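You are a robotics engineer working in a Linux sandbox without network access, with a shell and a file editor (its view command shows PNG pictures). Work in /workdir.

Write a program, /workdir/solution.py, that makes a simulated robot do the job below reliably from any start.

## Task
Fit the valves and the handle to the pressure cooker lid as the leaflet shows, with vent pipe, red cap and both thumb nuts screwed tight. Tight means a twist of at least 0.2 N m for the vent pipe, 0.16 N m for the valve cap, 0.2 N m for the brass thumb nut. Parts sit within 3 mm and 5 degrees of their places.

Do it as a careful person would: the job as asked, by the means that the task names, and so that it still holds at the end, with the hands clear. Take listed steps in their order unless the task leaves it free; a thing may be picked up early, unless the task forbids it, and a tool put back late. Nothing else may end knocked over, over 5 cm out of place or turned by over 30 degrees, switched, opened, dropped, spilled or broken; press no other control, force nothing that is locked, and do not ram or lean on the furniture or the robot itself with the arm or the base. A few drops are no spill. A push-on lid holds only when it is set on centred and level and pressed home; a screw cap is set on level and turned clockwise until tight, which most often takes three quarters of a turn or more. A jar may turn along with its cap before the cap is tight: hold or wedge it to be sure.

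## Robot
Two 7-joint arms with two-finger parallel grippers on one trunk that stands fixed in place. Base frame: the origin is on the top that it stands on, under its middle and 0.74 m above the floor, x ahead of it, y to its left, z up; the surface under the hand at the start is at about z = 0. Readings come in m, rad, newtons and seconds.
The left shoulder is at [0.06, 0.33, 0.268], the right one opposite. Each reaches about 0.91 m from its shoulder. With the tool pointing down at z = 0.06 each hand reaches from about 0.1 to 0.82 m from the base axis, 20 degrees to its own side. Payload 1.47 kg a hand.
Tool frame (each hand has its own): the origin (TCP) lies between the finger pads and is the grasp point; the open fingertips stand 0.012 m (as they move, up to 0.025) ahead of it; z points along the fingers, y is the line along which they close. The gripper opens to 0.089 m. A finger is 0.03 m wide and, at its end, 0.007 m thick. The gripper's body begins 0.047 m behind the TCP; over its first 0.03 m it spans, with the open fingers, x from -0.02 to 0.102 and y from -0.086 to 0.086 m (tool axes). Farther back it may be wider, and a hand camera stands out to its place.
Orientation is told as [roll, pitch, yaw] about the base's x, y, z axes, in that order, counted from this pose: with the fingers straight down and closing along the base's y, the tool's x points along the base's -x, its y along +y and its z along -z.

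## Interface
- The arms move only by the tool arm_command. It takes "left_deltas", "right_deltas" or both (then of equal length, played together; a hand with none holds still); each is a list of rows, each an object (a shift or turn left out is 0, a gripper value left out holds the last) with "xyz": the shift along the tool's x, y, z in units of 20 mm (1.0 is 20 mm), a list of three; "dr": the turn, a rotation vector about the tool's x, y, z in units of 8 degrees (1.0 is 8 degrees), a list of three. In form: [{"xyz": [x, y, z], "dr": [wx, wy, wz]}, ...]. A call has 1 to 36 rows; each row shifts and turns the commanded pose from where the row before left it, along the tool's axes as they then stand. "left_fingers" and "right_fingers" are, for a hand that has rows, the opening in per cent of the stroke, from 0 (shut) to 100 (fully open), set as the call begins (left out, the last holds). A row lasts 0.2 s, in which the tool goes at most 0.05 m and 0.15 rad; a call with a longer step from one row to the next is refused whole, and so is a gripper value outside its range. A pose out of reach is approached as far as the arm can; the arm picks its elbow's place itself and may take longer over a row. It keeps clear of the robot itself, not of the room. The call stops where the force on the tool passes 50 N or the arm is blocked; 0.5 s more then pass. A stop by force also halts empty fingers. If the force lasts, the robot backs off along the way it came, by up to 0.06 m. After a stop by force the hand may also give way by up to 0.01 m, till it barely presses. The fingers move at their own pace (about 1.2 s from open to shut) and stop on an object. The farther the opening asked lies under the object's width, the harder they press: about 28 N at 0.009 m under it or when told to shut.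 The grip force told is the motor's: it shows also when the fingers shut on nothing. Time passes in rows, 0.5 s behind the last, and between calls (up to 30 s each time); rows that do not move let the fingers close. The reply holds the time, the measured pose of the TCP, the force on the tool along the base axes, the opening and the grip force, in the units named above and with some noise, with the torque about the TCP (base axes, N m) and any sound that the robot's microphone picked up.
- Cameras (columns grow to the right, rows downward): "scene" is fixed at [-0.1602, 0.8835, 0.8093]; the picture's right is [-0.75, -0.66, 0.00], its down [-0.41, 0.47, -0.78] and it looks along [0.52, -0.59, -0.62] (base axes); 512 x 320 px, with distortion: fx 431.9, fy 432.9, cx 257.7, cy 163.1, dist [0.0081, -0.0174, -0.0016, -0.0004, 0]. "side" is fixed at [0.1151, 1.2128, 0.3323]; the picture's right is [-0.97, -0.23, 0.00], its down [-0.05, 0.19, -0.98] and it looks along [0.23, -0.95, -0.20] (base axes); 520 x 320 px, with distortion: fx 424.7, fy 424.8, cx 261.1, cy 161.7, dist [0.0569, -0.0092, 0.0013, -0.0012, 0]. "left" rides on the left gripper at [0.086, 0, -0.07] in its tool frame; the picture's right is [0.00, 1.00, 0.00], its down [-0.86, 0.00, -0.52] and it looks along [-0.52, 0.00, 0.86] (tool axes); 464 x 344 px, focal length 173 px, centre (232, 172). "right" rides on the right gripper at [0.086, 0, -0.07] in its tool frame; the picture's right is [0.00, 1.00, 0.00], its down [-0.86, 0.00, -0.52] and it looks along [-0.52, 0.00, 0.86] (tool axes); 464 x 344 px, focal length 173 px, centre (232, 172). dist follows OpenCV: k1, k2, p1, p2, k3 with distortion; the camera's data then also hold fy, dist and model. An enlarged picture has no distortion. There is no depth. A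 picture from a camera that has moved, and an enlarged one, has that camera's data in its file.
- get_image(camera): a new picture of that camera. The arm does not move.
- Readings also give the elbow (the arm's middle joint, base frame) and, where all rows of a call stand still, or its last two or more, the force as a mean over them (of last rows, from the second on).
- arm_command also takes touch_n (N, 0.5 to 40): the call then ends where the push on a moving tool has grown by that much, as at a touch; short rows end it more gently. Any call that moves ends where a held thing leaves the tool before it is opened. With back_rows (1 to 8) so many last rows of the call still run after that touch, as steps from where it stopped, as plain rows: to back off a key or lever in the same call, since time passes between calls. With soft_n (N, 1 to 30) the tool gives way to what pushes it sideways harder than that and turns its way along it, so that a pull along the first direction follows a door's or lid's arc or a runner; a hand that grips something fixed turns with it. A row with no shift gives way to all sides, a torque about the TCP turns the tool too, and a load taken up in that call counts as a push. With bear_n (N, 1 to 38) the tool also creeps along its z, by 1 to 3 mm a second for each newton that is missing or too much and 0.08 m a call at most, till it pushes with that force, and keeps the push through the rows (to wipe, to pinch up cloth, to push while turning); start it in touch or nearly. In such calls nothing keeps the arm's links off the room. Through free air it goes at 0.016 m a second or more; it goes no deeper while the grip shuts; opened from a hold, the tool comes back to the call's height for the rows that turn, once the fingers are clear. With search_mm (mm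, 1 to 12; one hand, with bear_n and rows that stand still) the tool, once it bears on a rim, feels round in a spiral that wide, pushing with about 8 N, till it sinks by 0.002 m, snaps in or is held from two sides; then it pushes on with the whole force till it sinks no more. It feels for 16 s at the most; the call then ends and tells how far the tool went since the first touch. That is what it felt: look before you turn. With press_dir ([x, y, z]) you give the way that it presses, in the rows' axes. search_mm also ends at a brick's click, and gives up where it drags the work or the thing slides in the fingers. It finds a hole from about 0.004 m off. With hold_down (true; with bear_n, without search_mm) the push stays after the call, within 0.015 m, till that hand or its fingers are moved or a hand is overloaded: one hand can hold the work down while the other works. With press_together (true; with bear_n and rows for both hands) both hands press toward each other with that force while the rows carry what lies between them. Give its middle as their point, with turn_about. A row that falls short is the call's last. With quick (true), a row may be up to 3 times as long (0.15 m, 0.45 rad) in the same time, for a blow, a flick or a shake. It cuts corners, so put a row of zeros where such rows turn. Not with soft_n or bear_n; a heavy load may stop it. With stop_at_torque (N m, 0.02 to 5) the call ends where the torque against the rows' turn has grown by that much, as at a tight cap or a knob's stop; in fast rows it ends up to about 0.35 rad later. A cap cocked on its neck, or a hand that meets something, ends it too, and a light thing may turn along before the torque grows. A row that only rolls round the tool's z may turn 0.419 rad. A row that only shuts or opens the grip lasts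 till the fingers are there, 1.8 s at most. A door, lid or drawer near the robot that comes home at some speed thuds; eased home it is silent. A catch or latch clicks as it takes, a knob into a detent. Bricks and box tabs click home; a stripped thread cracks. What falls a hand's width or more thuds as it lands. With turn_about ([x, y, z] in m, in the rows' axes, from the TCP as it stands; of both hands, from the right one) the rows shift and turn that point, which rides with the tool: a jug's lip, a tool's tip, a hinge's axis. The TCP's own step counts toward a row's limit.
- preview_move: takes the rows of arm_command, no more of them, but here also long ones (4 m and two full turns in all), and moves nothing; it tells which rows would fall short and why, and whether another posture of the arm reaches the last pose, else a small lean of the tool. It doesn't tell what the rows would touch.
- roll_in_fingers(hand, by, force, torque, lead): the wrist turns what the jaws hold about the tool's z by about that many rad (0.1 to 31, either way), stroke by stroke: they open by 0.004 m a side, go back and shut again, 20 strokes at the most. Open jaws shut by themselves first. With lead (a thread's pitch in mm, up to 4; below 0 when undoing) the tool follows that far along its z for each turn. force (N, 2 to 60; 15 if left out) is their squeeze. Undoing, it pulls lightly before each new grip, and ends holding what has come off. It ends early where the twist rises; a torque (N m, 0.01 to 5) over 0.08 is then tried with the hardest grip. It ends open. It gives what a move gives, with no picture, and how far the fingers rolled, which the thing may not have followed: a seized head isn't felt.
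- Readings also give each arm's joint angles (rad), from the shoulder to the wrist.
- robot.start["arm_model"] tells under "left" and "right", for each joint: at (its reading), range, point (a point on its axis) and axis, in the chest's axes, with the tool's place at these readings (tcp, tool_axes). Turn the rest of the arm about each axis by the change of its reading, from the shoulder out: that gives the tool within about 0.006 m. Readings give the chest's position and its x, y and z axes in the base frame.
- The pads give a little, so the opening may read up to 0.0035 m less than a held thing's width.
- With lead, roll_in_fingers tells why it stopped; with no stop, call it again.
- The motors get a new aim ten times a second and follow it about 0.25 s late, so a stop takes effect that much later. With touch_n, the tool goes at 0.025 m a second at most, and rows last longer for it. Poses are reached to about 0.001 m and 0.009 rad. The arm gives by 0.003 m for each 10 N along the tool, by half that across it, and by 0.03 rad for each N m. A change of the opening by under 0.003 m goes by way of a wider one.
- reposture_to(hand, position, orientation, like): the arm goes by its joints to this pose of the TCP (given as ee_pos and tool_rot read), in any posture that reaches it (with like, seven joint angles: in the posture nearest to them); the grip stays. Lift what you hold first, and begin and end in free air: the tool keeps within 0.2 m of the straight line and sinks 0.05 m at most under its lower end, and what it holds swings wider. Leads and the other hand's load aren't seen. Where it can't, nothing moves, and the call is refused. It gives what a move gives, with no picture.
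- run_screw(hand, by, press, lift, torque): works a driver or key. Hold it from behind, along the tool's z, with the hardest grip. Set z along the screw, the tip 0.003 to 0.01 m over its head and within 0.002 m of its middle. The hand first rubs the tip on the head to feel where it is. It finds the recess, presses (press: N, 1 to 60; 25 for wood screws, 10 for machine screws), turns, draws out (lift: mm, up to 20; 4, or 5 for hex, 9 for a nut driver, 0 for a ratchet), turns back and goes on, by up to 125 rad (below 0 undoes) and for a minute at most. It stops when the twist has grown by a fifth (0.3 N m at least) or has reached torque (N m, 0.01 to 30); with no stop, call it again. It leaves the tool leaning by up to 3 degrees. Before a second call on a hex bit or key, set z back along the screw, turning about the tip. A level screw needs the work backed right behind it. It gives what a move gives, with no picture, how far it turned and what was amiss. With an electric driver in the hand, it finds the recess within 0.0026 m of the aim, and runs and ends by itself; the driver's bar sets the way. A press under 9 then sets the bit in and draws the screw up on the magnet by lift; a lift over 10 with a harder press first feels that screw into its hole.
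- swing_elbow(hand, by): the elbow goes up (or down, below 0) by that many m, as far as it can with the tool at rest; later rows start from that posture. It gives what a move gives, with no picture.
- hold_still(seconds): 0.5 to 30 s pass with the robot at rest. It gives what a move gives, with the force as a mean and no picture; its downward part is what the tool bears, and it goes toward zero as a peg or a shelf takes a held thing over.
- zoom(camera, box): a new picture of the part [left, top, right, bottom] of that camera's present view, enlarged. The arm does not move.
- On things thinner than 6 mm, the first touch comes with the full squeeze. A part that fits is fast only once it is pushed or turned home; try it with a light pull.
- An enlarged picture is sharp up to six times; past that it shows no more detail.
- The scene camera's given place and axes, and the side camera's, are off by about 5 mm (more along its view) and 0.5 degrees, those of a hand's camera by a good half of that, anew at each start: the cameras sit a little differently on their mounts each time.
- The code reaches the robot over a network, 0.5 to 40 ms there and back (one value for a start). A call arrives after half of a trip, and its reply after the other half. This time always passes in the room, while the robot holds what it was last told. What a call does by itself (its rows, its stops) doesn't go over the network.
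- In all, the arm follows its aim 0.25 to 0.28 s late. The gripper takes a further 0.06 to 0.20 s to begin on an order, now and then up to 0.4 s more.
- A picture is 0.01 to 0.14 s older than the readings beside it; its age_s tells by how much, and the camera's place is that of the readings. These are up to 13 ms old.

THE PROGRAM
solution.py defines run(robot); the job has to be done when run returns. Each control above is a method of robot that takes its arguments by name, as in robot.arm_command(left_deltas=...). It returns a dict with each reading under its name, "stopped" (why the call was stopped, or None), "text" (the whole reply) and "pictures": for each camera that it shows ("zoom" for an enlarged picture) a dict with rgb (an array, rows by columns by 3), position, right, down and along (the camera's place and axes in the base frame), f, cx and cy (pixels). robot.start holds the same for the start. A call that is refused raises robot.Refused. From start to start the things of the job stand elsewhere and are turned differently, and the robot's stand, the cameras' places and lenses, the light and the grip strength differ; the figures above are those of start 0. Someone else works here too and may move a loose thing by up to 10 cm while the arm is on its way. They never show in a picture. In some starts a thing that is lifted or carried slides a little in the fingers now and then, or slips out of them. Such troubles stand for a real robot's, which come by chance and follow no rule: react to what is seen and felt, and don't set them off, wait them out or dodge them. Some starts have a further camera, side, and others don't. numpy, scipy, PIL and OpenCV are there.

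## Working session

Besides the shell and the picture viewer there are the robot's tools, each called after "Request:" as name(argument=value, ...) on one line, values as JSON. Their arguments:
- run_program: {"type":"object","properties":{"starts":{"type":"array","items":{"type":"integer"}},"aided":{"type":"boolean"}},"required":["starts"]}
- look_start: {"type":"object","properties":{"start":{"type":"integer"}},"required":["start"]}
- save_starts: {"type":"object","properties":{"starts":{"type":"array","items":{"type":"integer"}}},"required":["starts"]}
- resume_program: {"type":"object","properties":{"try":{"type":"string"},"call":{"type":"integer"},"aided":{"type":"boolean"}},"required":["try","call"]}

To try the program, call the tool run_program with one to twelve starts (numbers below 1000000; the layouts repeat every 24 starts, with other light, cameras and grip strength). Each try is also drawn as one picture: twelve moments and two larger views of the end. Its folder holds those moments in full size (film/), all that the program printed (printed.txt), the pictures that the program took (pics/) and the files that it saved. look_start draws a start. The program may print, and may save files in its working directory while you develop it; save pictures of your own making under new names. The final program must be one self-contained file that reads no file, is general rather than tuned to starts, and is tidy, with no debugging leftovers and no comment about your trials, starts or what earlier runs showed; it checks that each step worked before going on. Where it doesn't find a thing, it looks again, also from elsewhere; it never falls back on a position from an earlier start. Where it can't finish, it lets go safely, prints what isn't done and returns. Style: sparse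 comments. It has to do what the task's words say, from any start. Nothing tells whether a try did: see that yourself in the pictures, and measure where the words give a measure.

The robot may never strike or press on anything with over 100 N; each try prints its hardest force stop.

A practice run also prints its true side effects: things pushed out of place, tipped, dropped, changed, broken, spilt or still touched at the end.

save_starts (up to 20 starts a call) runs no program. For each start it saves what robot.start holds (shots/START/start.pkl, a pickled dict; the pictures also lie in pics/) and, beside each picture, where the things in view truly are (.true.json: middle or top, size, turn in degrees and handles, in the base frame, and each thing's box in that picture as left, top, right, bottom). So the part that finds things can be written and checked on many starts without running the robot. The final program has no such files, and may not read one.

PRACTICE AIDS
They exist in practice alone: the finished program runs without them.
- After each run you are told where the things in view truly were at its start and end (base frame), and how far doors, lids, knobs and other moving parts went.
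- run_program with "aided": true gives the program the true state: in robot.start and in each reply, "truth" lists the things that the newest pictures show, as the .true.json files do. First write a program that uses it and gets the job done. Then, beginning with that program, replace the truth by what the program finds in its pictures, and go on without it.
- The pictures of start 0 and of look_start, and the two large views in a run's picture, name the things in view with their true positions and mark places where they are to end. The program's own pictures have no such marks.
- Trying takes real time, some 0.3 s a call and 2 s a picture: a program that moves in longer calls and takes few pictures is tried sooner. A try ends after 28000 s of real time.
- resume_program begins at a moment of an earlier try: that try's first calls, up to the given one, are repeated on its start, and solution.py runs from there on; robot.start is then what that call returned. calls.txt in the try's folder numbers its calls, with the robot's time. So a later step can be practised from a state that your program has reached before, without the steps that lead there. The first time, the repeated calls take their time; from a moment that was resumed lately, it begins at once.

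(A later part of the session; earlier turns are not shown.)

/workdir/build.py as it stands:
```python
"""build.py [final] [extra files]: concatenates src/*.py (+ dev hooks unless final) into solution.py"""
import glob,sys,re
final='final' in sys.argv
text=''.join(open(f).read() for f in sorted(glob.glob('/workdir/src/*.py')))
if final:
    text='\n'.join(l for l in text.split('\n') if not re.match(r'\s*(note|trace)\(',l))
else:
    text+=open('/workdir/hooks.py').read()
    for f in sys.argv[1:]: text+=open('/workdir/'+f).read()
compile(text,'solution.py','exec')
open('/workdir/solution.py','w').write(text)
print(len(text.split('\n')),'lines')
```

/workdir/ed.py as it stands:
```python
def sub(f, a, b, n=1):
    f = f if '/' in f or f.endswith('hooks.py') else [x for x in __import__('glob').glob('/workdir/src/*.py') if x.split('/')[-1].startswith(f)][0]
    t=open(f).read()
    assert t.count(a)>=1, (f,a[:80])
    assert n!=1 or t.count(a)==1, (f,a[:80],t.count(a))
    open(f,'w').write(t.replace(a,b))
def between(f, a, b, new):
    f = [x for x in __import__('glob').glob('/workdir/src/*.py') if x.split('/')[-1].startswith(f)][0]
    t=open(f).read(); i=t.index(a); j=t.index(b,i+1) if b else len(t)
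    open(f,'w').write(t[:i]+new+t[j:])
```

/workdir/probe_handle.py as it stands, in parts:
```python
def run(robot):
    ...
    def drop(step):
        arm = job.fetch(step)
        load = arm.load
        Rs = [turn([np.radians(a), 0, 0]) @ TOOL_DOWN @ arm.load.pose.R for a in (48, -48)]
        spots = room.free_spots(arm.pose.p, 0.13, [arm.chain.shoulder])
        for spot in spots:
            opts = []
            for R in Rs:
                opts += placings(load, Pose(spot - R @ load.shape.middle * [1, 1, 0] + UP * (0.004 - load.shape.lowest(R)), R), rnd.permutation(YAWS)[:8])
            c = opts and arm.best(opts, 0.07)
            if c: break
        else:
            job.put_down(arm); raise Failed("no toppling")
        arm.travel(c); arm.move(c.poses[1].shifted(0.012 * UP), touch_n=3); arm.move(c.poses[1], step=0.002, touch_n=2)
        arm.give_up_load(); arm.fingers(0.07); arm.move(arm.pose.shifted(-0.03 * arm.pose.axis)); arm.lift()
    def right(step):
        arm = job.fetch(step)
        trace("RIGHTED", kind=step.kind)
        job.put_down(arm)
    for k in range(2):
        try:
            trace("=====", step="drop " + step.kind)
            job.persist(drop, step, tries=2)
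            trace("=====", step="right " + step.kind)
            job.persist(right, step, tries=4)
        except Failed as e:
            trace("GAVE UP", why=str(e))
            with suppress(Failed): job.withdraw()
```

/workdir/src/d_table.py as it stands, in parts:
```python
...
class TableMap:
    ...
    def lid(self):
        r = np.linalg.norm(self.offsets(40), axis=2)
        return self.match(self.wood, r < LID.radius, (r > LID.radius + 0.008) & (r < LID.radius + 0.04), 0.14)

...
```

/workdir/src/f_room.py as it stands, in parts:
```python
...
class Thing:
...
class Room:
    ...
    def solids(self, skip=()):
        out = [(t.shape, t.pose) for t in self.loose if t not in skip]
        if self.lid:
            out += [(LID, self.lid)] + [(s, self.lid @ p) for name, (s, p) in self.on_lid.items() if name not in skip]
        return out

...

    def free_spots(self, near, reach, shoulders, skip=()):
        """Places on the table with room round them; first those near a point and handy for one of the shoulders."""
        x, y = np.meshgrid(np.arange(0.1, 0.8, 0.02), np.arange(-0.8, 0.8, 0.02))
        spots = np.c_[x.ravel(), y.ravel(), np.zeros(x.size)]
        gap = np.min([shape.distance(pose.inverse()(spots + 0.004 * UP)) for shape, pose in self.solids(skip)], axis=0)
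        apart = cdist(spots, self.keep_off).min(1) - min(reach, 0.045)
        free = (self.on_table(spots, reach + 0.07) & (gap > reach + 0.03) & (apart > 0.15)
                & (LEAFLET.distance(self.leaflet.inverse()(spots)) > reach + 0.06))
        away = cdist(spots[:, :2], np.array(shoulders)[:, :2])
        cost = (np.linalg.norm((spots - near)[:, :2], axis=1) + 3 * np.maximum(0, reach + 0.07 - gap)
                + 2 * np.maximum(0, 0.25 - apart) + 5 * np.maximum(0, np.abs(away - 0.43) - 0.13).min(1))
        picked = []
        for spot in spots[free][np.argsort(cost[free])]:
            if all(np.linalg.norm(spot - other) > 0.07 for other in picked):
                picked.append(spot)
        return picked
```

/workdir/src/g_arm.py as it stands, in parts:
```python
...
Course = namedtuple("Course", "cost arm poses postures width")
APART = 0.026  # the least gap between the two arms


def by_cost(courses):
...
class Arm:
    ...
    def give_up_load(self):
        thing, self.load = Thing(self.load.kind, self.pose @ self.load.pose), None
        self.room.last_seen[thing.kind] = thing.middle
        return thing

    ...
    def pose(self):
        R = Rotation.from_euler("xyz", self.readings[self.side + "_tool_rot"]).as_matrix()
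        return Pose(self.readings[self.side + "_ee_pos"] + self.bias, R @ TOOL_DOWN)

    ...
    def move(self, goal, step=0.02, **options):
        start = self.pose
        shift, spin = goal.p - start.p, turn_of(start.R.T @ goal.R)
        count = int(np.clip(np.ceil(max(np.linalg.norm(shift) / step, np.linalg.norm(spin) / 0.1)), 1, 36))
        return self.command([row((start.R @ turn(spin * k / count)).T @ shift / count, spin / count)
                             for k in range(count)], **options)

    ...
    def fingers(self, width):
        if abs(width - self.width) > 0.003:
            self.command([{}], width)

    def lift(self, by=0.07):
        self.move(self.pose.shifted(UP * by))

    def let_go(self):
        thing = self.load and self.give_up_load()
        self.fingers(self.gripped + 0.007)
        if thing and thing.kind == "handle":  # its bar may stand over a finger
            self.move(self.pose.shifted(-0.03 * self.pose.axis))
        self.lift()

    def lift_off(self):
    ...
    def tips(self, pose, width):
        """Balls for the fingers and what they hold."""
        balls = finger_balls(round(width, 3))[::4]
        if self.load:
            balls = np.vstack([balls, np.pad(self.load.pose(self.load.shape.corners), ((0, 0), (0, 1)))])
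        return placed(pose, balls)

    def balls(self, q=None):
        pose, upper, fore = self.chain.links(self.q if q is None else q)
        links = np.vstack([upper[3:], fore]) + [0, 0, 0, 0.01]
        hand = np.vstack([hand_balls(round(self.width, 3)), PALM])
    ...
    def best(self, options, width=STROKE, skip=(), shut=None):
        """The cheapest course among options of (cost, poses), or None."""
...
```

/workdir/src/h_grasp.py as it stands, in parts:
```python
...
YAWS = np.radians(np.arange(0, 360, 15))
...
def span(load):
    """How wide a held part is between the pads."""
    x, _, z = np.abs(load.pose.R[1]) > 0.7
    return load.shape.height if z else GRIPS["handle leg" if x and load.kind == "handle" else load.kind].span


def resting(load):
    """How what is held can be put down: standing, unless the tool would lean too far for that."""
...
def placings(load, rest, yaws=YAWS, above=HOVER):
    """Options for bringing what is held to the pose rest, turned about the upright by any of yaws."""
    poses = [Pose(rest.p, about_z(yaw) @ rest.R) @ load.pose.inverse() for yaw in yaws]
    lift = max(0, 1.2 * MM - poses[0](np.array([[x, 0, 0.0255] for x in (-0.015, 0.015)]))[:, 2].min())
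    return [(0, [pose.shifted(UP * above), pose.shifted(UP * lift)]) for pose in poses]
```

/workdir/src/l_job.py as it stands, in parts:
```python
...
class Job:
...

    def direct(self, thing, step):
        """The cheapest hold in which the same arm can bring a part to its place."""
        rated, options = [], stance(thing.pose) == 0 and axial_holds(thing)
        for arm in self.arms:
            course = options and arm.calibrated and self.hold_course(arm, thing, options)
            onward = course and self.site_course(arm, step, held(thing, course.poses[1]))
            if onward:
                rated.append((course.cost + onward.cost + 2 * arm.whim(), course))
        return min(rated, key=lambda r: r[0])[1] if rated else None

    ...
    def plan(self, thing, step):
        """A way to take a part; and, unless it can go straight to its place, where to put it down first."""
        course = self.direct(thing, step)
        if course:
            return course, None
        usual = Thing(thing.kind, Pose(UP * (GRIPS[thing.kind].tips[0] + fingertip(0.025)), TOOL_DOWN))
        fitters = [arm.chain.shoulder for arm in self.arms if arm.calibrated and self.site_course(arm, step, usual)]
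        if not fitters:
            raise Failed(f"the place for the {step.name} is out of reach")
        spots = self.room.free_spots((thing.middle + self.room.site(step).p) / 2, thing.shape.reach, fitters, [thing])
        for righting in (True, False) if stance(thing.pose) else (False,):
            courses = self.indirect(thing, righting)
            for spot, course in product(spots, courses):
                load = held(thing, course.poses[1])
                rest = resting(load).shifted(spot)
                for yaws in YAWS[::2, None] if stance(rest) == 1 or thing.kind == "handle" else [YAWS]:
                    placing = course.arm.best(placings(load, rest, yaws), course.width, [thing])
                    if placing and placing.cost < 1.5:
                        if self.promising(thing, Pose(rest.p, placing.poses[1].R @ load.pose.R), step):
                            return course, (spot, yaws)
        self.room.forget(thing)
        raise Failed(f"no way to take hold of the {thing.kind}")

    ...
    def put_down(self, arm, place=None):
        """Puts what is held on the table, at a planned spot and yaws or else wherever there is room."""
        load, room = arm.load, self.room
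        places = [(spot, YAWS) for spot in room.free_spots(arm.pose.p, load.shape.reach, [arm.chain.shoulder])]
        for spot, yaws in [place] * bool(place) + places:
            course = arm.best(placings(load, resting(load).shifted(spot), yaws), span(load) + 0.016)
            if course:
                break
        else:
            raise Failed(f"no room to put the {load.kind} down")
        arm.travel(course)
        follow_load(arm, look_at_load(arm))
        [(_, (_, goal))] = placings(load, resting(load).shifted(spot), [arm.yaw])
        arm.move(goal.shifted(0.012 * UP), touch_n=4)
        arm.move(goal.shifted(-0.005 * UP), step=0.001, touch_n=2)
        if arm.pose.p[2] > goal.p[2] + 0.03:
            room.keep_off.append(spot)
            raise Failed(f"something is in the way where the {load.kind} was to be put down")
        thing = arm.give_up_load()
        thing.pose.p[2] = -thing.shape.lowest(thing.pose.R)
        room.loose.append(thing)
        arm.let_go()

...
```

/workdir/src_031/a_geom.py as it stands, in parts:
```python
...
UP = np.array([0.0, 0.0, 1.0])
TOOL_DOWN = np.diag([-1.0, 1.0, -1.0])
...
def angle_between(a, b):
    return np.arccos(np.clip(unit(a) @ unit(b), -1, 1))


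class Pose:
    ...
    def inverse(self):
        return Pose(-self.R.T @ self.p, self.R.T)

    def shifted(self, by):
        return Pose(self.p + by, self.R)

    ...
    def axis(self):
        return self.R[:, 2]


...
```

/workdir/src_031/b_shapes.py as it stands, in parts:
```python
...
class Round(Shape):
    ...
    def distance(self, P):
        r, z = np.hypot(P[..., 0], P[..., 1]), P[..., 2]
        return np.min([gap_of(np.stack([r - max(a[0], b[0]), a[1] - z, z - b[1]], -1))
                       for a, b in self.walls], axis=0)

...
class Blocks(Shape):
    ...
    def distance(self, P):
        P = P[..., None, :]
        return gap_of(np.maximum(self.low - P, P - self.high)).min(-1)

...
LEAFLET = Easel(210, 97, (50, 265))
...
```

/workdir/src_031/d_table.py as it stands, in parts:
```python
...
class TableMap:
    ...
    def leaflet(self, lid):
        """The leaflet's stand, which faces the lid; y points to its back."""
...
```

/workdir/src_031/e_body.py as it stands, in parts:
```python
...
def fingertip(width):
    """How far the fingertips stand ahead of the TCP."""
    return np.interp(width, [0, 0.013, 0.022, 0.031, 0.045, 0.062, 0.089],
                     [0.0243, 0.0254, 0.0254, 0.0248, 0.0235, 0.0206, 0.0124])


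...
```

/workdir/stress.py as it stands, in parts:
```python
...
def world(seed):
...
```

View /workdir/m.png

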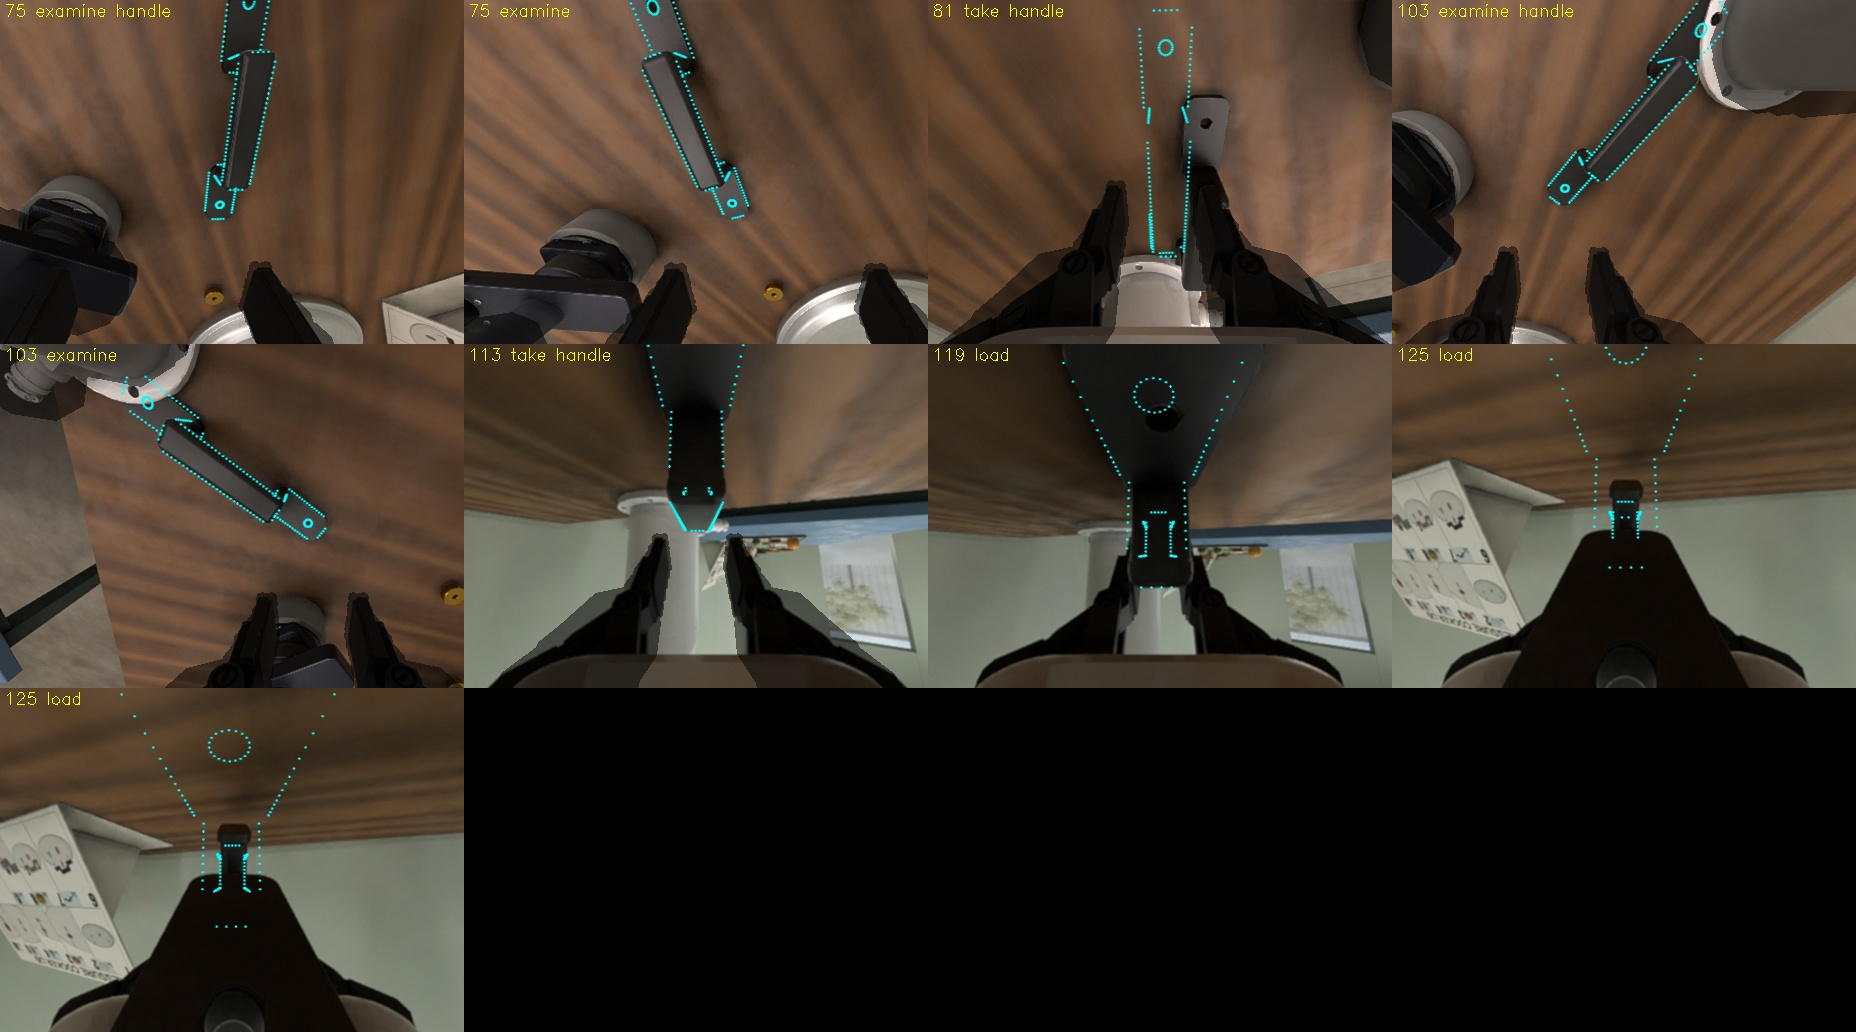

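```bash
cd /workdir; ls runs/035_start200/film | head -20; grep -E "examine handle|identify handle merit=(0.[89]|1)|slipped|plan " runs/035_start200/log.txt | sed -E 's/ d=.*axis/ axis/' | cut -c1-110 | head -80; grep -E "take handle" runs/035_start200/log.txt | sed -E 's/ d=.*p=/ p=/' | tr -d '\n'
```

```text
00_0s.png
01_53s.png
02_99s.png
03_166s.png
04_267s.png
05_444s.png
06_730s.png
07_899s.png
08_1113s.png
09_1370s.png
10_1686s.png
11_1999s.png
 [63] identify handle merit=1.25 p=[169.87  41.32  24.6 ] axis=[ 0. -0.  1.]
 [91] examine handle merit=1.22 axis=[ 0. -0.  1.] views=2
 [91] plan side=right cost=0.19 place=direct
 [124] identify handle merit=0.95 p=[198.01 112.25  15.  ] axis=[ 0.89 -0.46  0.  ]
 [130] examine handle merit=1.02 axis=[ 0.88 -0.48 -0.  ] views=2
 [130] plan side=right cost=4.65 place=[0.26 0.16 0.  ]
 [167] examine handle merit=0.98 axis=[ 1. -0. -0.] views=2
 [167] plan side=right cost=4.41 place=[0.26 0.16 0.  ]
 [200] examine handle merit=1.0 axis=[1. 0. 0.] views=2
 [200] plan side=right cost=7.03 place=[0.26 0.16 0.  ]
 [243] examine handle merit=0.93 axis=[ 1.   -0.08 -0.  ] views=2
 [243] plan side=right cost=4.39 place=[0.26 0.16 0.  ]
 [283] examine handle merit=0.93 axis=[ 1. -0. -0.] views=2
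 [283] plan side=right cost=5.43 place=[0.26 0.16 0.  ]
 [340] examine handle merit=1.02 axis=[1. 0. 0.] views=2
 [340] plan side=right cost=4.58 place=[0.26 0.16 0.  ]
 [379] examine handle merit=1.13 axis=[ 0.99 -0.   -0.15] views=2
 [379] plan side=right cost=4.41 place=[0.26 0.16 0.  ]
 [413] examine handle merit=1.01 axis=[ 1.   -0.02  0.  ] views=2
 [413] plan side=right cost=5.39 place=[0.26 0.16 0.  ]
 [428] SETBACK why=the handle has slipped
 [436] identify handle merit=1.06 p=[242.73 147.8   15.  ] axis=[ 0.97 -0.25 -0.  ]
 [442] examine handle merit=1.01 axis=[ 0.97 -0.24 -0.  ] views=2
 [442] plan side=right cost=5.46 place=[0.26 0.16 0.  ]
 [485] examine handle merit=1.03 axis=[1.   0.01 0.  ] views=2
 [485] plan side=right cost=4.66 place=[0.26 0.16 0.  ]
 [525] examine handle merit=0.99 axis=[ 1. -0. -0.] views=2
 [525] plan side=right cost=7.13 place=[0.26 0.16 0.  ]
 [580] examine handle merit=1.06 axis=[ 1.    0.01 -0.  ] views=2
 [580] plan side=right cost=5.07 place=[0.26 0.16 0.  ]
 [595] SETBACK why=the handle has slipped
 [609] identify handle merit=1.06 p=[306.24 167.12  15.  ] axis=[ 1.   0.1 -0. ]
 [620] examine handle merit=1.13 axis=[ 0.98  0.09 -0.17] views=2
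 [620] plan side=right cost=4.35 place=[0.26 0.16 0.  ]
 [649] examine handle merit=1.01 axis=[-1.    0.01  0.  ] views=2
 [649] plan side=right cost=5.59 place=[0.26 0.16 0.  ]
 [687] examine handle merit=1.12 axis=[ 0.83  0.52 -0.19] views=2
 [687] plan side=right cost=4.47 place=[0.26 0.16 0.  ]
 [718] examine handle merit=1.03 axis=[-1.   -0.01 -0.  ] views=2
 [718] plan side=right cost=5.29 place=[0.26 0.16 0.  ]
 [756] examine handle merit=1.21 axis=[ 0. -0.  1.] views=2
 [756] plan side=right cost=0.65 place=direct
 [787] examine handle merit=1.19 axis=[0. 0. 1.] views=2
 [787] plan side=right cost=0.03 place=direct
 [810] identify handle merit=0.94 p=[254.28 126.65  15.  ] axis=[ 0.18 -0.98  0.  ]
 [816] examine handle merit=0.98 axis=[ 0.18 -0.98 -0.  ] views=2
 [816] plan side=right cost=4.7 place=[0.28 0.18 0.  ]
 [853] examine handle merit=0.93 axis=[ 1.   -0.05  0.  ] views=2
 [853] plan side=right cost=4.55 place=[0.28 0.18 0.  ]
 [880] examine handle merit=1.06 axis=[ 0.87  0.49 -0.  ] views=2
 [880] plan side=left cost=4.9 place=[ 0.28 -0.4   0.  ]
 [921] examine handle merit=0.97 axis=[-0.43 -0.9  -0.  ] views=2
 [921] plan side=right cost=4.99 place=[0.28 0.18 0.  ]
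 [946] SETBACK why=the handle has slipped
 [959] identify handle merit=1.08 p=[302.88 210.57  15.  ] axis=[ 1.    0.08 -0.  ]
 [966] examine handle merit=0.99 axis=[1.  0.1 0. ] views=2
 [966] plan side=left cost=5.41 place=[ 0.28 -0.4   0.  ]
 [984] SETBACK why=the handle has slipped
 [994] identify handle merit=0.92 p=[311.46 214.98  15.36] axis=[ 0.99  0.08 -0.15]
 [1001] examine handle merit=1.0 axis=[1.   0.05 0.  ] views=2
 [1001] plan side=left cost=5.51 place=[ 0.28 -0.4   0.  ]
 [1053] examine handle merit=0.96 axis=[-0.23 -0.97  0.  ] views=2
 [1053] plan side=right cost=5.13 place=[0.28 0.18 0.  ]
 [1092] examine handle merit=1.02 axis=[ 1.   -0.01  0.  ] views=2
 [1092] plan side=right cost=4.41 place=[0.28 0.18 0.  ]
 [1105] SETBACK why=the handle has slipped
 [1105] GAVE UP why=the handle has slipped
 [96] take handle support=0.78 p=[170.79  40.16  24.6 ] [135] take handle support=0.77 p=[197.53 110.7   15.  ] [172] take handle support=0.77 p=[306.49 160.94  15.  ] [205] take handle support=0.76 p=[259.96 159.79  15.  ] [253] take handle support=0.79 p=[289.9  157.93  15.  ] [288] take handle support=0.78 p=[258.56 159.7   15.  ] [350] take handle support=0.78 p=[308.8  162.07  15.  ] [384] take handle support=0.7 p=[258.13 161.34  14.82] [418] take handle support=0.76 p=[260.16 157.69  15.  ] [447] take handle support=0.77 p=[242.41 146.11  15.  ] [496] take handle support=0.72 p=[307.63 161.18  15.  ] [539] take handle support=0.78 p=[262.13 158.86  15.  ] [585] take handle support=0.77 p=[308.93 162.    15.  ] [625] take handle support=0.69 p=[303.21 163.7   15.38] [658] take handle support=0.79 p=[257.83 160.73  15.  ] [692] take handle support=0.68 p=[284.59 175.15  16.27] [728] take handle support=0.77 p=[259.45 157.88  15.  ] [761] take handle support=0.9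 p=[253.23 154.01  24.6 ] [792] take handle support=0.88 p=[259.97 162.26  24.6 ] [821] take handle support=0.8 p=[254.31 122.84  15.  ] [858] take handle support=0.7 p=[312.89 185.24  15.  ] [889] take handle support=0.73 p=[279.42 194.14  15.  ] [926] take handle support=0.8 p=[ 263.83 -430.18   15.  ] [971] take handle support=0.74 p=[304.19 212.1   15.  ] [1007] take handle support=0.76 p=[309.92 216.01  15.  ] [1060] take handle support=0.77 p=[338.55 221.57  15.  ] [1097] take handle support=0.79 p=[321.06 177.52  15.  ]
```

View /workdir/runs/035_start200/film.png

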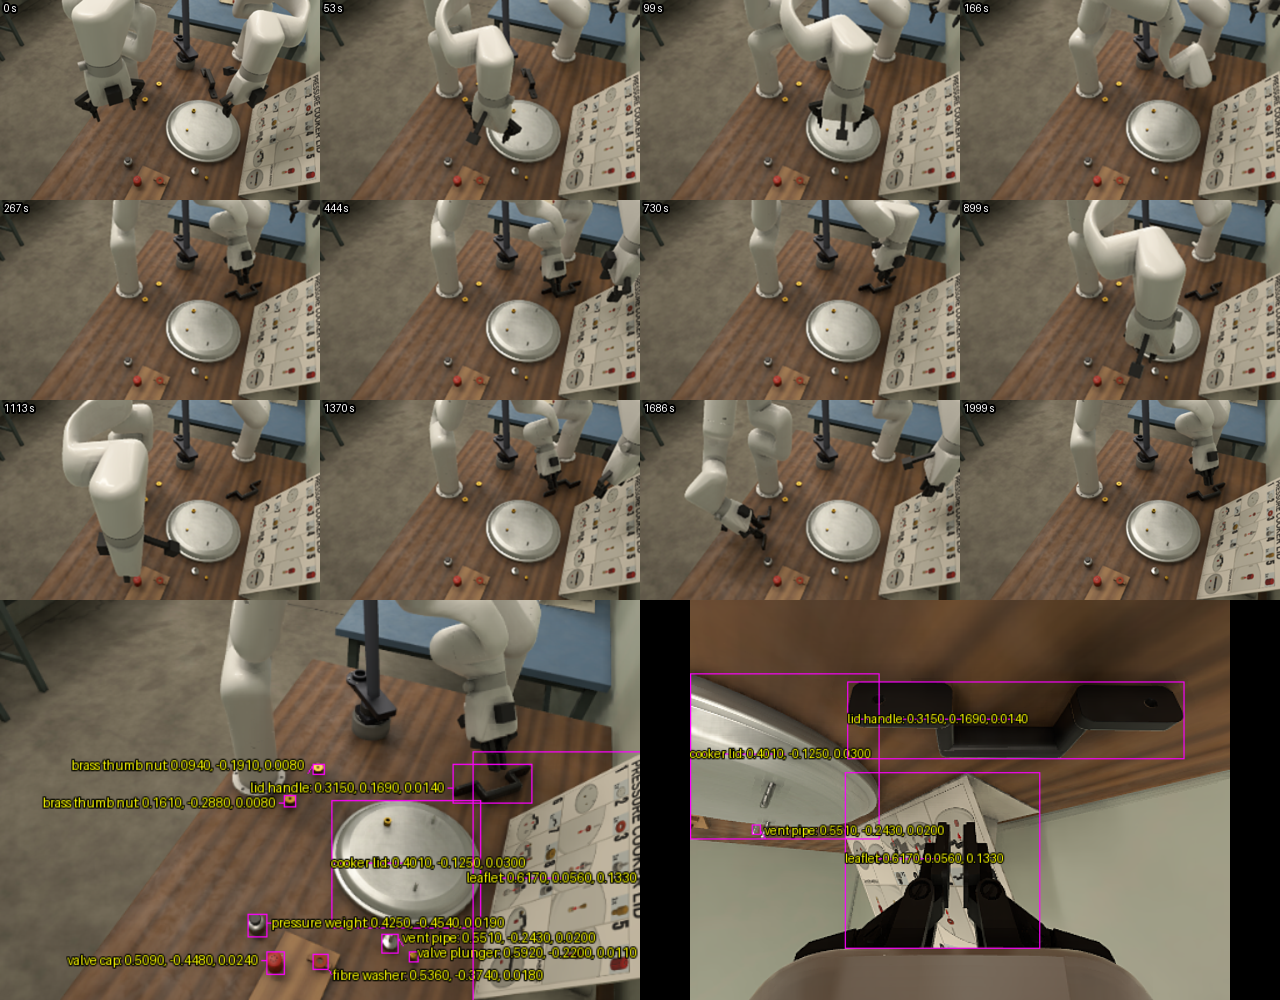

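```bash
cd /workdir; cat > e.py <<'E'
from ed import *
sub('g', """        thing = self.load and self.give_up_load()
        self.fingers(self.gripped + 0.007)
        if thing and thing.kind == "handle":  # its bar may stand over a finger
            self.move(self.pose.shifted(-0.03 * self.pose.axis))
        self.lift()
""", """        if self.load:
            self.give_up_load()
        self.fingers(self.gripped + 0.007)
        if angle_between(self.pose.axis, -UP) > 0.3:  # the part may overhang slanted fingers
            self.move(self.pose.shifted(-BACK_OFF * self.pose.axis))
        self.lift()
""")
sub('g', """APART = 0.026  # the least gap between the two arms
""", """APART = 0.026  # the least gap between the two arms
BACK_OFF = 0.03
""")
sub('h', """    return [(0, [pose.shifted(UP * above), pose.shifted(UP * lift)]) for pose in poses]""",
"""    return [(0, [pose.shifted([*-BACK_OFF * pose.axis[:2], above]), pose.shifted(UP * lift)]) for pose in poses]""")
between('f', "    def free_spots(", "        picked = []", '''    def spare_room(self, P, skip=()):
        """For places on the table, how much more room there is than a part put down there needs round it."""
        P = P * [1, 1, 0]
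        things = [shape.distance(pose.inverse()(P + 0.004 * UP)) - 0.03 for shape, pose in self.solids(skip)]
        return np.min([*things, LEAFLET.distance(self.leaflet.inverse()(P)) - 0.06, *cdist(self.keep_off, P) - 0.13,
                       *(self.half - np.abs(self.table.inverse()(P)[:, :2]) - 0.07).T], axis=0)

    def free_spots(self, near, reach, shoulders, skip=()):
        """Places on the table with room round them; first those near a point and handy for one of the shoulders."""
        x, y = np.meshgrid(np.arange(0.1, 0.8, 0.02), np.arange(-0.8, 0.8, 0.02))
        spots = np.c_[x.ravel(), y.ravel(), np.zeros(x.size)]
        spare, apart = self.spare_room(spots, skip), cdist(spots, self.keep_off).min(1)
        free = (spare > min(reach, 0.025)) & (apart > 0.17)
        away = cdist(spots[:, :2], np.array(shoulders)[:, :2])
        cost = (np.linalg.norm((spots - near)[:, :2], axis=1) + 3 * np.maximum(0, reach + 0.04 - spare)
                + 2 * np.maximum(0, 0.27 - apart) + 5 * np.maximum(0, np.abs(away - 0.43) - 0.13).min(1))
''')
sub('l', """    def direct(self, thing, step):
""", """    def table_course(self, arm, load, spot, yaws, skip=()):
        options = placings(load, resting(load).shifted(spot), yaws)
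        return arm.best([(cost, poses) for cost, poses in options
                         if self.room.spare_room(poses[1](load.pose(load.shape.corners)), skip).min() > -0.01],
                        span(load) + 0.016, skip)

    def direct(self, thing, step):
""")
sub('l', "placing = course.arm.best(placings(load, rest, yaws), course.width, [thing])", "placing = self.table_course(course.arm, load, spot, yaws, [thing])")
sub('l', "course = arm.best(placings(load, resting(load).shifted(spot), yaws), span(load) + 0.016)", "course = self.table_course(arm, load, spot, yaws)")
sub('l', """        arm.move(goal.shifted(-0.005 * UP), step=0.001, touch_n=2)
        if arm.pose.p[2] > goal.p[2] + 0.03:
""", """        for push in 2, 5, 8:  # a part that has tilted in the fingers is set level by the table
            arm.move(goal.shifted(-0.005 * UP), step=0.001, touch_n=push)
            if arm.pose.p[2] < goal.p[2] + 0.008:
                break
        if arm.pose.p[2] > goal.p[2] + 0.03:
""")
E
PYTHONPATH=. python3 e.py; python3 build.py; python3 chk.py; cat stress.py; cat t2.py | head -30
```

```text
2282 lines
undefined set()
unused set()
attrs? {'Refused', 'enters', 'format_exc', 'time', 'flush', '_replace', 'fun', 'pitch', 'sits', 'meets'}
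long [2218, 2231, 2235, 2243, 2244, 2246, 2251, 2268]
"""stress.py LO HI: whole job on a fake robot; seeds >= 24 move and topple parts"""
exec(open('/workdir/dev.py').read())
from multiprocessing import Pool
import traceback
LOG=[]
def trace(tag,*a,**k):
    if tag in('SETBACK','BLOCKED'): LOG.append(k.get('why','blocked'))
    if tag=='plan' and not isinstance(k['place'],str): LOG.append('via')
class Stub:
    def __init__(s,arm): s.tool=arm.pose; s.pose=arm.pose@HAND_CAMERA
class Bot:
    class Refused(Exception): pass
    def __init__(s,arms): s.arms={a.side:a for a in arms}; s.n=0; s.span=0
    def reading(s,a,q,pose):
        return {a.side+'_joint angles':q,a.side+'_ee_pos':pose.p,a.side+'_tool_rot':Rotation.from_matrix(pose.R@TOOL_DOWN).as_euler('xyz'),a.side+'_contact_force':[0,0,0],'stopped':None}
    def reposture_to(s,hand,position,orientation,like):
        s.n+=1; a=s.arms[hand]
        if min(ball_gap(a.balls(q),a.other.balls()) for q in a.between(a.q,np.array(like)))<0.012: LOG.append('CLOSE')
        return s.reading(a,like,Pose(position,Rotation.from_euler('xyz',orientation).as_matrix()@TOOL_DOWN))
    def hold_still(s,seconds): return {}
    def arm_command(s,**k):
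        side='left' if 'left_deltas' in k else 'right'; a=s.arms[side]; pose=a.pose; q=a.q
        for r in k[side+'_deltas']:
            pose=pose@Pose(np.array(r.get('xyz',[0,0,0]))*0.02,turn(np.array(r.get('dr',[0,0,0]))*np.radians(8)))
            q2=a.chain.inverse(pose,q); q=q if q2 is None else q2
        out=s.reading(a,q,pose)
        if side+'_fingers' in k: w=k[side+'_fingers']/100*STROKE; out[side+'_gripper_width']=w if w else s.span
        return out
Arm.look=lambda s,at=None,r=0: Stub(s)
locate=lambda v,shape,pose,w:(pose,1)
measure_load=lambda arm,*a:(arm.load.pose,1)
follow_load=lambda *a:True
Scout.sight=lambda s,arm,name,view=None:(s.room.on_lid[name][1].p,(s.room.lid@s.room.on_lid[name][1]).p)
def _examine(s,thing,arms,yaw):
    if len(two_views(arms,thing.middle,thing.shape.reach+0.005,yaw))<2: LOG.append('oneview')
Scout.examine=_examine
def _inspect(s,step,arms):
    site=s.room.site(step)
    if len(two_views(arms,site(SHAPES[step.kind].middle),SHAPES[step.kind].reach,arms[0].yaw))<2: raise Failed('no good view')
    return Pose(UP*step.rise) if step.name in s.done else None
Scout.inspect=_inspect
def _find_lid(s):
    c=cheapest(a.best(viewpoints(s.room.lid(UP*LID.height),np.array((-0.03,0,0.22))),a.width) for a in s.arms)
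    if c: c.arm.travel(c)
Scout.find_lid=_find_lid
def _search(s,kinds,*a): s.room.loose+= [t for t in s.lost if t.kind in kinds]; s.lost.clear()
Scout.search=_search
_grasp=Job.grasp
def grasp(s,course,thing):
    course.arm.robot.span=span(held(thing,course.poses[1])); _grasp(s,course,thing)
Job.grasp=grasp
_plan=Job.plan
def plan(s,thing,step):
    try: return _plan(s,thing,step)
    except Failed: s.scout.lost.append(thing); LOG.append(f'[{thing.kind} {stance(thing.pose)} at {(thing.middle*1000).round()}]'); raise
Job.plan=plan
_set_on=Job.set_on
def set_on(s,arm,step):
    lid=s.room.lid; _set_on(s,arm,step); s.room.lid=lid; s.scout.done.add(step.name)
Job.set_on=set_on
def _tighten(s): s.height=s.step.rise; return True
Wrench.tighten=_tighten
def world(seed):
    room,arms=setup(seed%24); job=Job.__new__(Job); job.room,job.arms,job.tightened=room,arms,set(); job.scout=Scout(room,arms); job.scout.done=set(); job.scout.lost=[]
    bot=Bot(arms); rnd=np.random.default_rng(seed)
    for a in arms: a.robot=bot; a.bias=np.zeros(3); a.calibrated=True
    for th in room.loose:
        if th.kind in('board','washer'): continue
        th.pose=squared(th.kind,th.pose); th.pose.p[2]-=min(0,th.pose.p[2]+th.shape.lowest(th.pose.R))
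    for th in room.loose:
        if seed<24 or th.kind=='board' or rnd.random()>0.4: continue
        for _ in range(50):
            R=about_z(rnd.uniform(0,7))
            if th.kind!='washer' and rnd.random()<0.35:
                R=R@(turn([np.pi/2,0,0]) if th.kind=='handle' else about_y(np.pi/2*(1+(th.kind in('cap','nut') and rnd.random()<0.4))))
            p=th.middle+about_z(rnd.uniform(0,7))@[rnd.uniform(0.04,0.1),0,0]; pose=Pose(p-R@th.shape.middle,R); pose.p[2]=-th.shape.lowest(R)
            B=np.c_[pose(th.shape.corners)+UP*0.003,np.zeros(len(th.shape.corners))]
            gap=min(s.distance(q.inverse()(B[:,:3])).min() for s,q in room.solids([th]))
            if gap>0.015 and room.on_table(B[:,:3],0.03).all() and room.gap_to_leaflet(B)>0.03 and ball_gap(B,np.vstack([MAST]+[a.chain.column for a in arms]))>0.02:
                th.pose=pose; break
    return job,bot
def one(seed):
    LOG.clear(); t0=time.time(); job,bot=world(seed); res='ok'
    try:
        for step in STEPS:
            n=len(LOG); job.persist(job.fit,step,tries=4)
            if LOG[n:]: LOG.insert(n,step.name[:6].upper())
        job.stand_clear()
    except Failed as e: res=f'FAILED {step.name}'
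    except Exception: res=traceback.format_exc()[-600:]
    text=[]
    for l in LOG:
        if not text or text[-1]!=l: text.append(l)
    return f'{seed} {res} n={bot.n} {time.time()-t0:.0f}s '+'; '.join(text)[:260]
if __name__=='__main__':
    seeds=range(int(sys.argv[1]),int(sys.argv[2])) if sys.argv[1]!='s' else list(map(int,sys.argv[2:]))
    for line in Pool(2).imap(one,seeds): print(line,flush=True)
exec(open('/workdir/dev.py').read())
def mk(s):
    room,arms=setup(s); job=Job.__new__(Job); job.room,job.arms=room,arms; job.scout=Scout(room,arms)
    for a in arms: a.calibrated=True
    for th in room.loose:
        if th.kind in('board','washer'): continue
        th.pose=squared(th.kind,th.pose); th.pose.p[2]-=min(0,th.pose.p[2]+th.shape.lowest(th.pose.R))
    return job,room,arms
if __name__=='__main__':
  for s,k,n in (0,5,0),(3,6,1),(5,1,0),(5,3,0),(16,6,1),(17,2,0),(19,1,0),(19,5,0),(22,3,0),(22,5,0),(23,5,0):
    job,room,arms=mk(s); step=STEPS[k]
    th=[t for t in room.loose if t.kind==step.kind][n]
    for st in STEPS[:k]: room.on_lid[st.name]=(SHAPES[st.kind],Pose([*st.spot,LID.height+st.rise]))
    print(s,step.name,th.middle,'stance',stance(th.pose),'site',job.site(step).p,'spots',len(room.free_spots(th.middle,th.shape.reach,[th])))
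    for a in arms:
        for r in (True,False)[not stance(th.pose):]:
            for sl in slants_for(th.pose,r):
                opts=list(holds(th,room.level(th.middle),[sl]))
                hand=[a.room_for_hand(p[1],opening(th.kind),[th]) for c,p in opts]
                c=job.hold_course(a,th,[sl])
                print('   ',a.side,sl,'opts',len(opts),'hand',np.round(max(hand,default=-1)*1000,1),'course',c and round(c.cost,1),end=';')
        d=job.site_course(a,step,Thing(th.kind,Pose([0,0,0.03],TOOL_DOWN)))
        print(' site',d and round(d.cost,1))
```

```bash
cd /workdir; cat > t33.py <<'E'
exec(open('/workdir/stress.py').read().split("if __name__")[0])
def chk(seed):
    job,bot=world(seed); room=job.room
    th=[t for t in room.loose if t.kind=='handle'][0]; room.loose.remove(th); out=[]
    for arm in job.arms:
        load=Thing('handle',Pose(UP*(0.032+fingertip(0.026)),TOOL_DOWN)); arm.load=load; t0=time.time()
        spots=room.free_spots(room.lid.p,load.shape.reach,[arm.chain.shoulder])
        ok=[i for i,s in enumerate(spots) if job.table_course(arm,load,s,YAWS)]
        out.append(f'{arm.side} {len(ok)}/{len(spots)} first {ok[:1]}'); arm.load=None
    return f'{seed} '+' '.join(out)
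for l in Pool(2).imap(chk,range(24)): print(l)
E
timeout 500 python3 t33.py
```

```text
0 left 39/56 first [0] right 18/58 first [1]
1 left 9/38 first [0] right 29/40 first [0]
2 left 7/46 first [0] right 27/38 first [0]
3 left 9/41 first [0] right 30/41 first [0]
4 left 5/45 first [1] right 31/42 first [0]
5 left 36/45 first [0] right 8/45 first [0]
6 left 5/43 first [1] right 28/41 first [0]
7 left 1/34 first [3] right 25/33 first [0]
8 left 10/44 first [0] right 34/45 first [0]
9 left 12/48 first [0] right 34/44 first [0]
10 left 13/43 first [0] right 30/39 first [0]
11 left 5/49 first [2] right 38/51 first [0]
12 left 10/50 first [0] right 35/44 first [0]
13 left 4/43 first [3] right 25/35 first [1]
14 left 8/46 first [0] right 32/44 first [0]
15 left 12/47 first [0] right 34/43 first [0]
16 left 6/39 first [1] right 29/39 first [2]
17 left 2/40 first [1] right 32/41 first [0]
18 left 4/43 first [3] right 32/42 first [0]
19 left 45/57 first [0] right 17/58 first [0]
20 left 38/59 first [0] right 17/59 first [0]
21 left 5/40 first [3] right 25/37 first [1]
22 left 36/47 first [0] right 16/53 first [0]
23 left 11/47 first [0] right 30/42 first [0]
```

```bash
cd /workdir; timeout 560 python3 stress.py 24 84 > st3.txt; grep -c " ok " st3.txt; grep -v " ok " st3.txt | cut -c1-260; echo; grep -v " ok " st2.txt | cut -c1-160 | head -12; wc -l st2.txt st3.txt
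```

```text
12

  3 st2.txt
 12 st3.txt
 15 total
```

```bash
cd /workdir; cut -c1-150 st3.txt; echo; cut -c1-120 st1.txt | head -20; uptime; ps aux --sort=-%cpu | head -5 | cut -c1-150
```

```text
24 ok n=78 59s FIRST ; via
25 ok n=73 41s 
26 ok n=90 43s FIRST ; via; SECOND; via
27 ok n=112 65s PLUNGE; via; SECOND; via; WEIGHT; via
28 ok n=69 40s 
29 ok n=106 238s VENT P; via; CAP; via; blocked; SECOND; via
30 ok n=64 43s 
31 ok n=84 52s FIRST ; via
32 ok n=88 62s VENT P; via; FIRST ; via
33 ok n=83 70s VENT P; via
34 ok n=81 49s 
35 ok n=73 53s 

5 ok n=109 207s VENT P; via; CAP; via; SECOND; via
17 ok n=103 187s PLUNGE; via; CAP; via
23 ok n=74 62s FIRST ; via
 06:52:54 up 15:03,  0 users,  load average: 1.88, 1.88, 1.43
USER       PID %CPU %MEM    VSZ   RSS TTY      STAT START   TIME COMMAND
root     10567  0.9  0.0      0     0 ?        I    04:17   1:32 [kdamond.0]
root         1  0.5  0.3  69644 14684 ?        S<Ll Dec21   5:16 /process_api --firecracker-init --addr 0.0.0.0:2024 --max-ws-buffer-size 32768 --bloc
root     11635  0.0  0.0      0     0 ?        I    05:04   0:02 [kworker/1:2-virtio_vsock]
```

```bash
cd /workdir; python3 - <<'E'
t=open('probe_handle.py').read()
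t=t.replace("            c = opts and arm.best(opts, 0.07)","            opts = [(c, p) for c, p in opts if room.spare_room(p[1](load.pose(load.shape.corners))).min() > 0]\n            c = opts and arm.best(opts, 0.07)").replace("for k in range(2)","for k in range(1)").replace("right, step, tries=4","right, step, tries=2")
open('probe_handle.py','w').write(t)
E
python3 build.py probe_handle.py
```

```text
2319 lines
```

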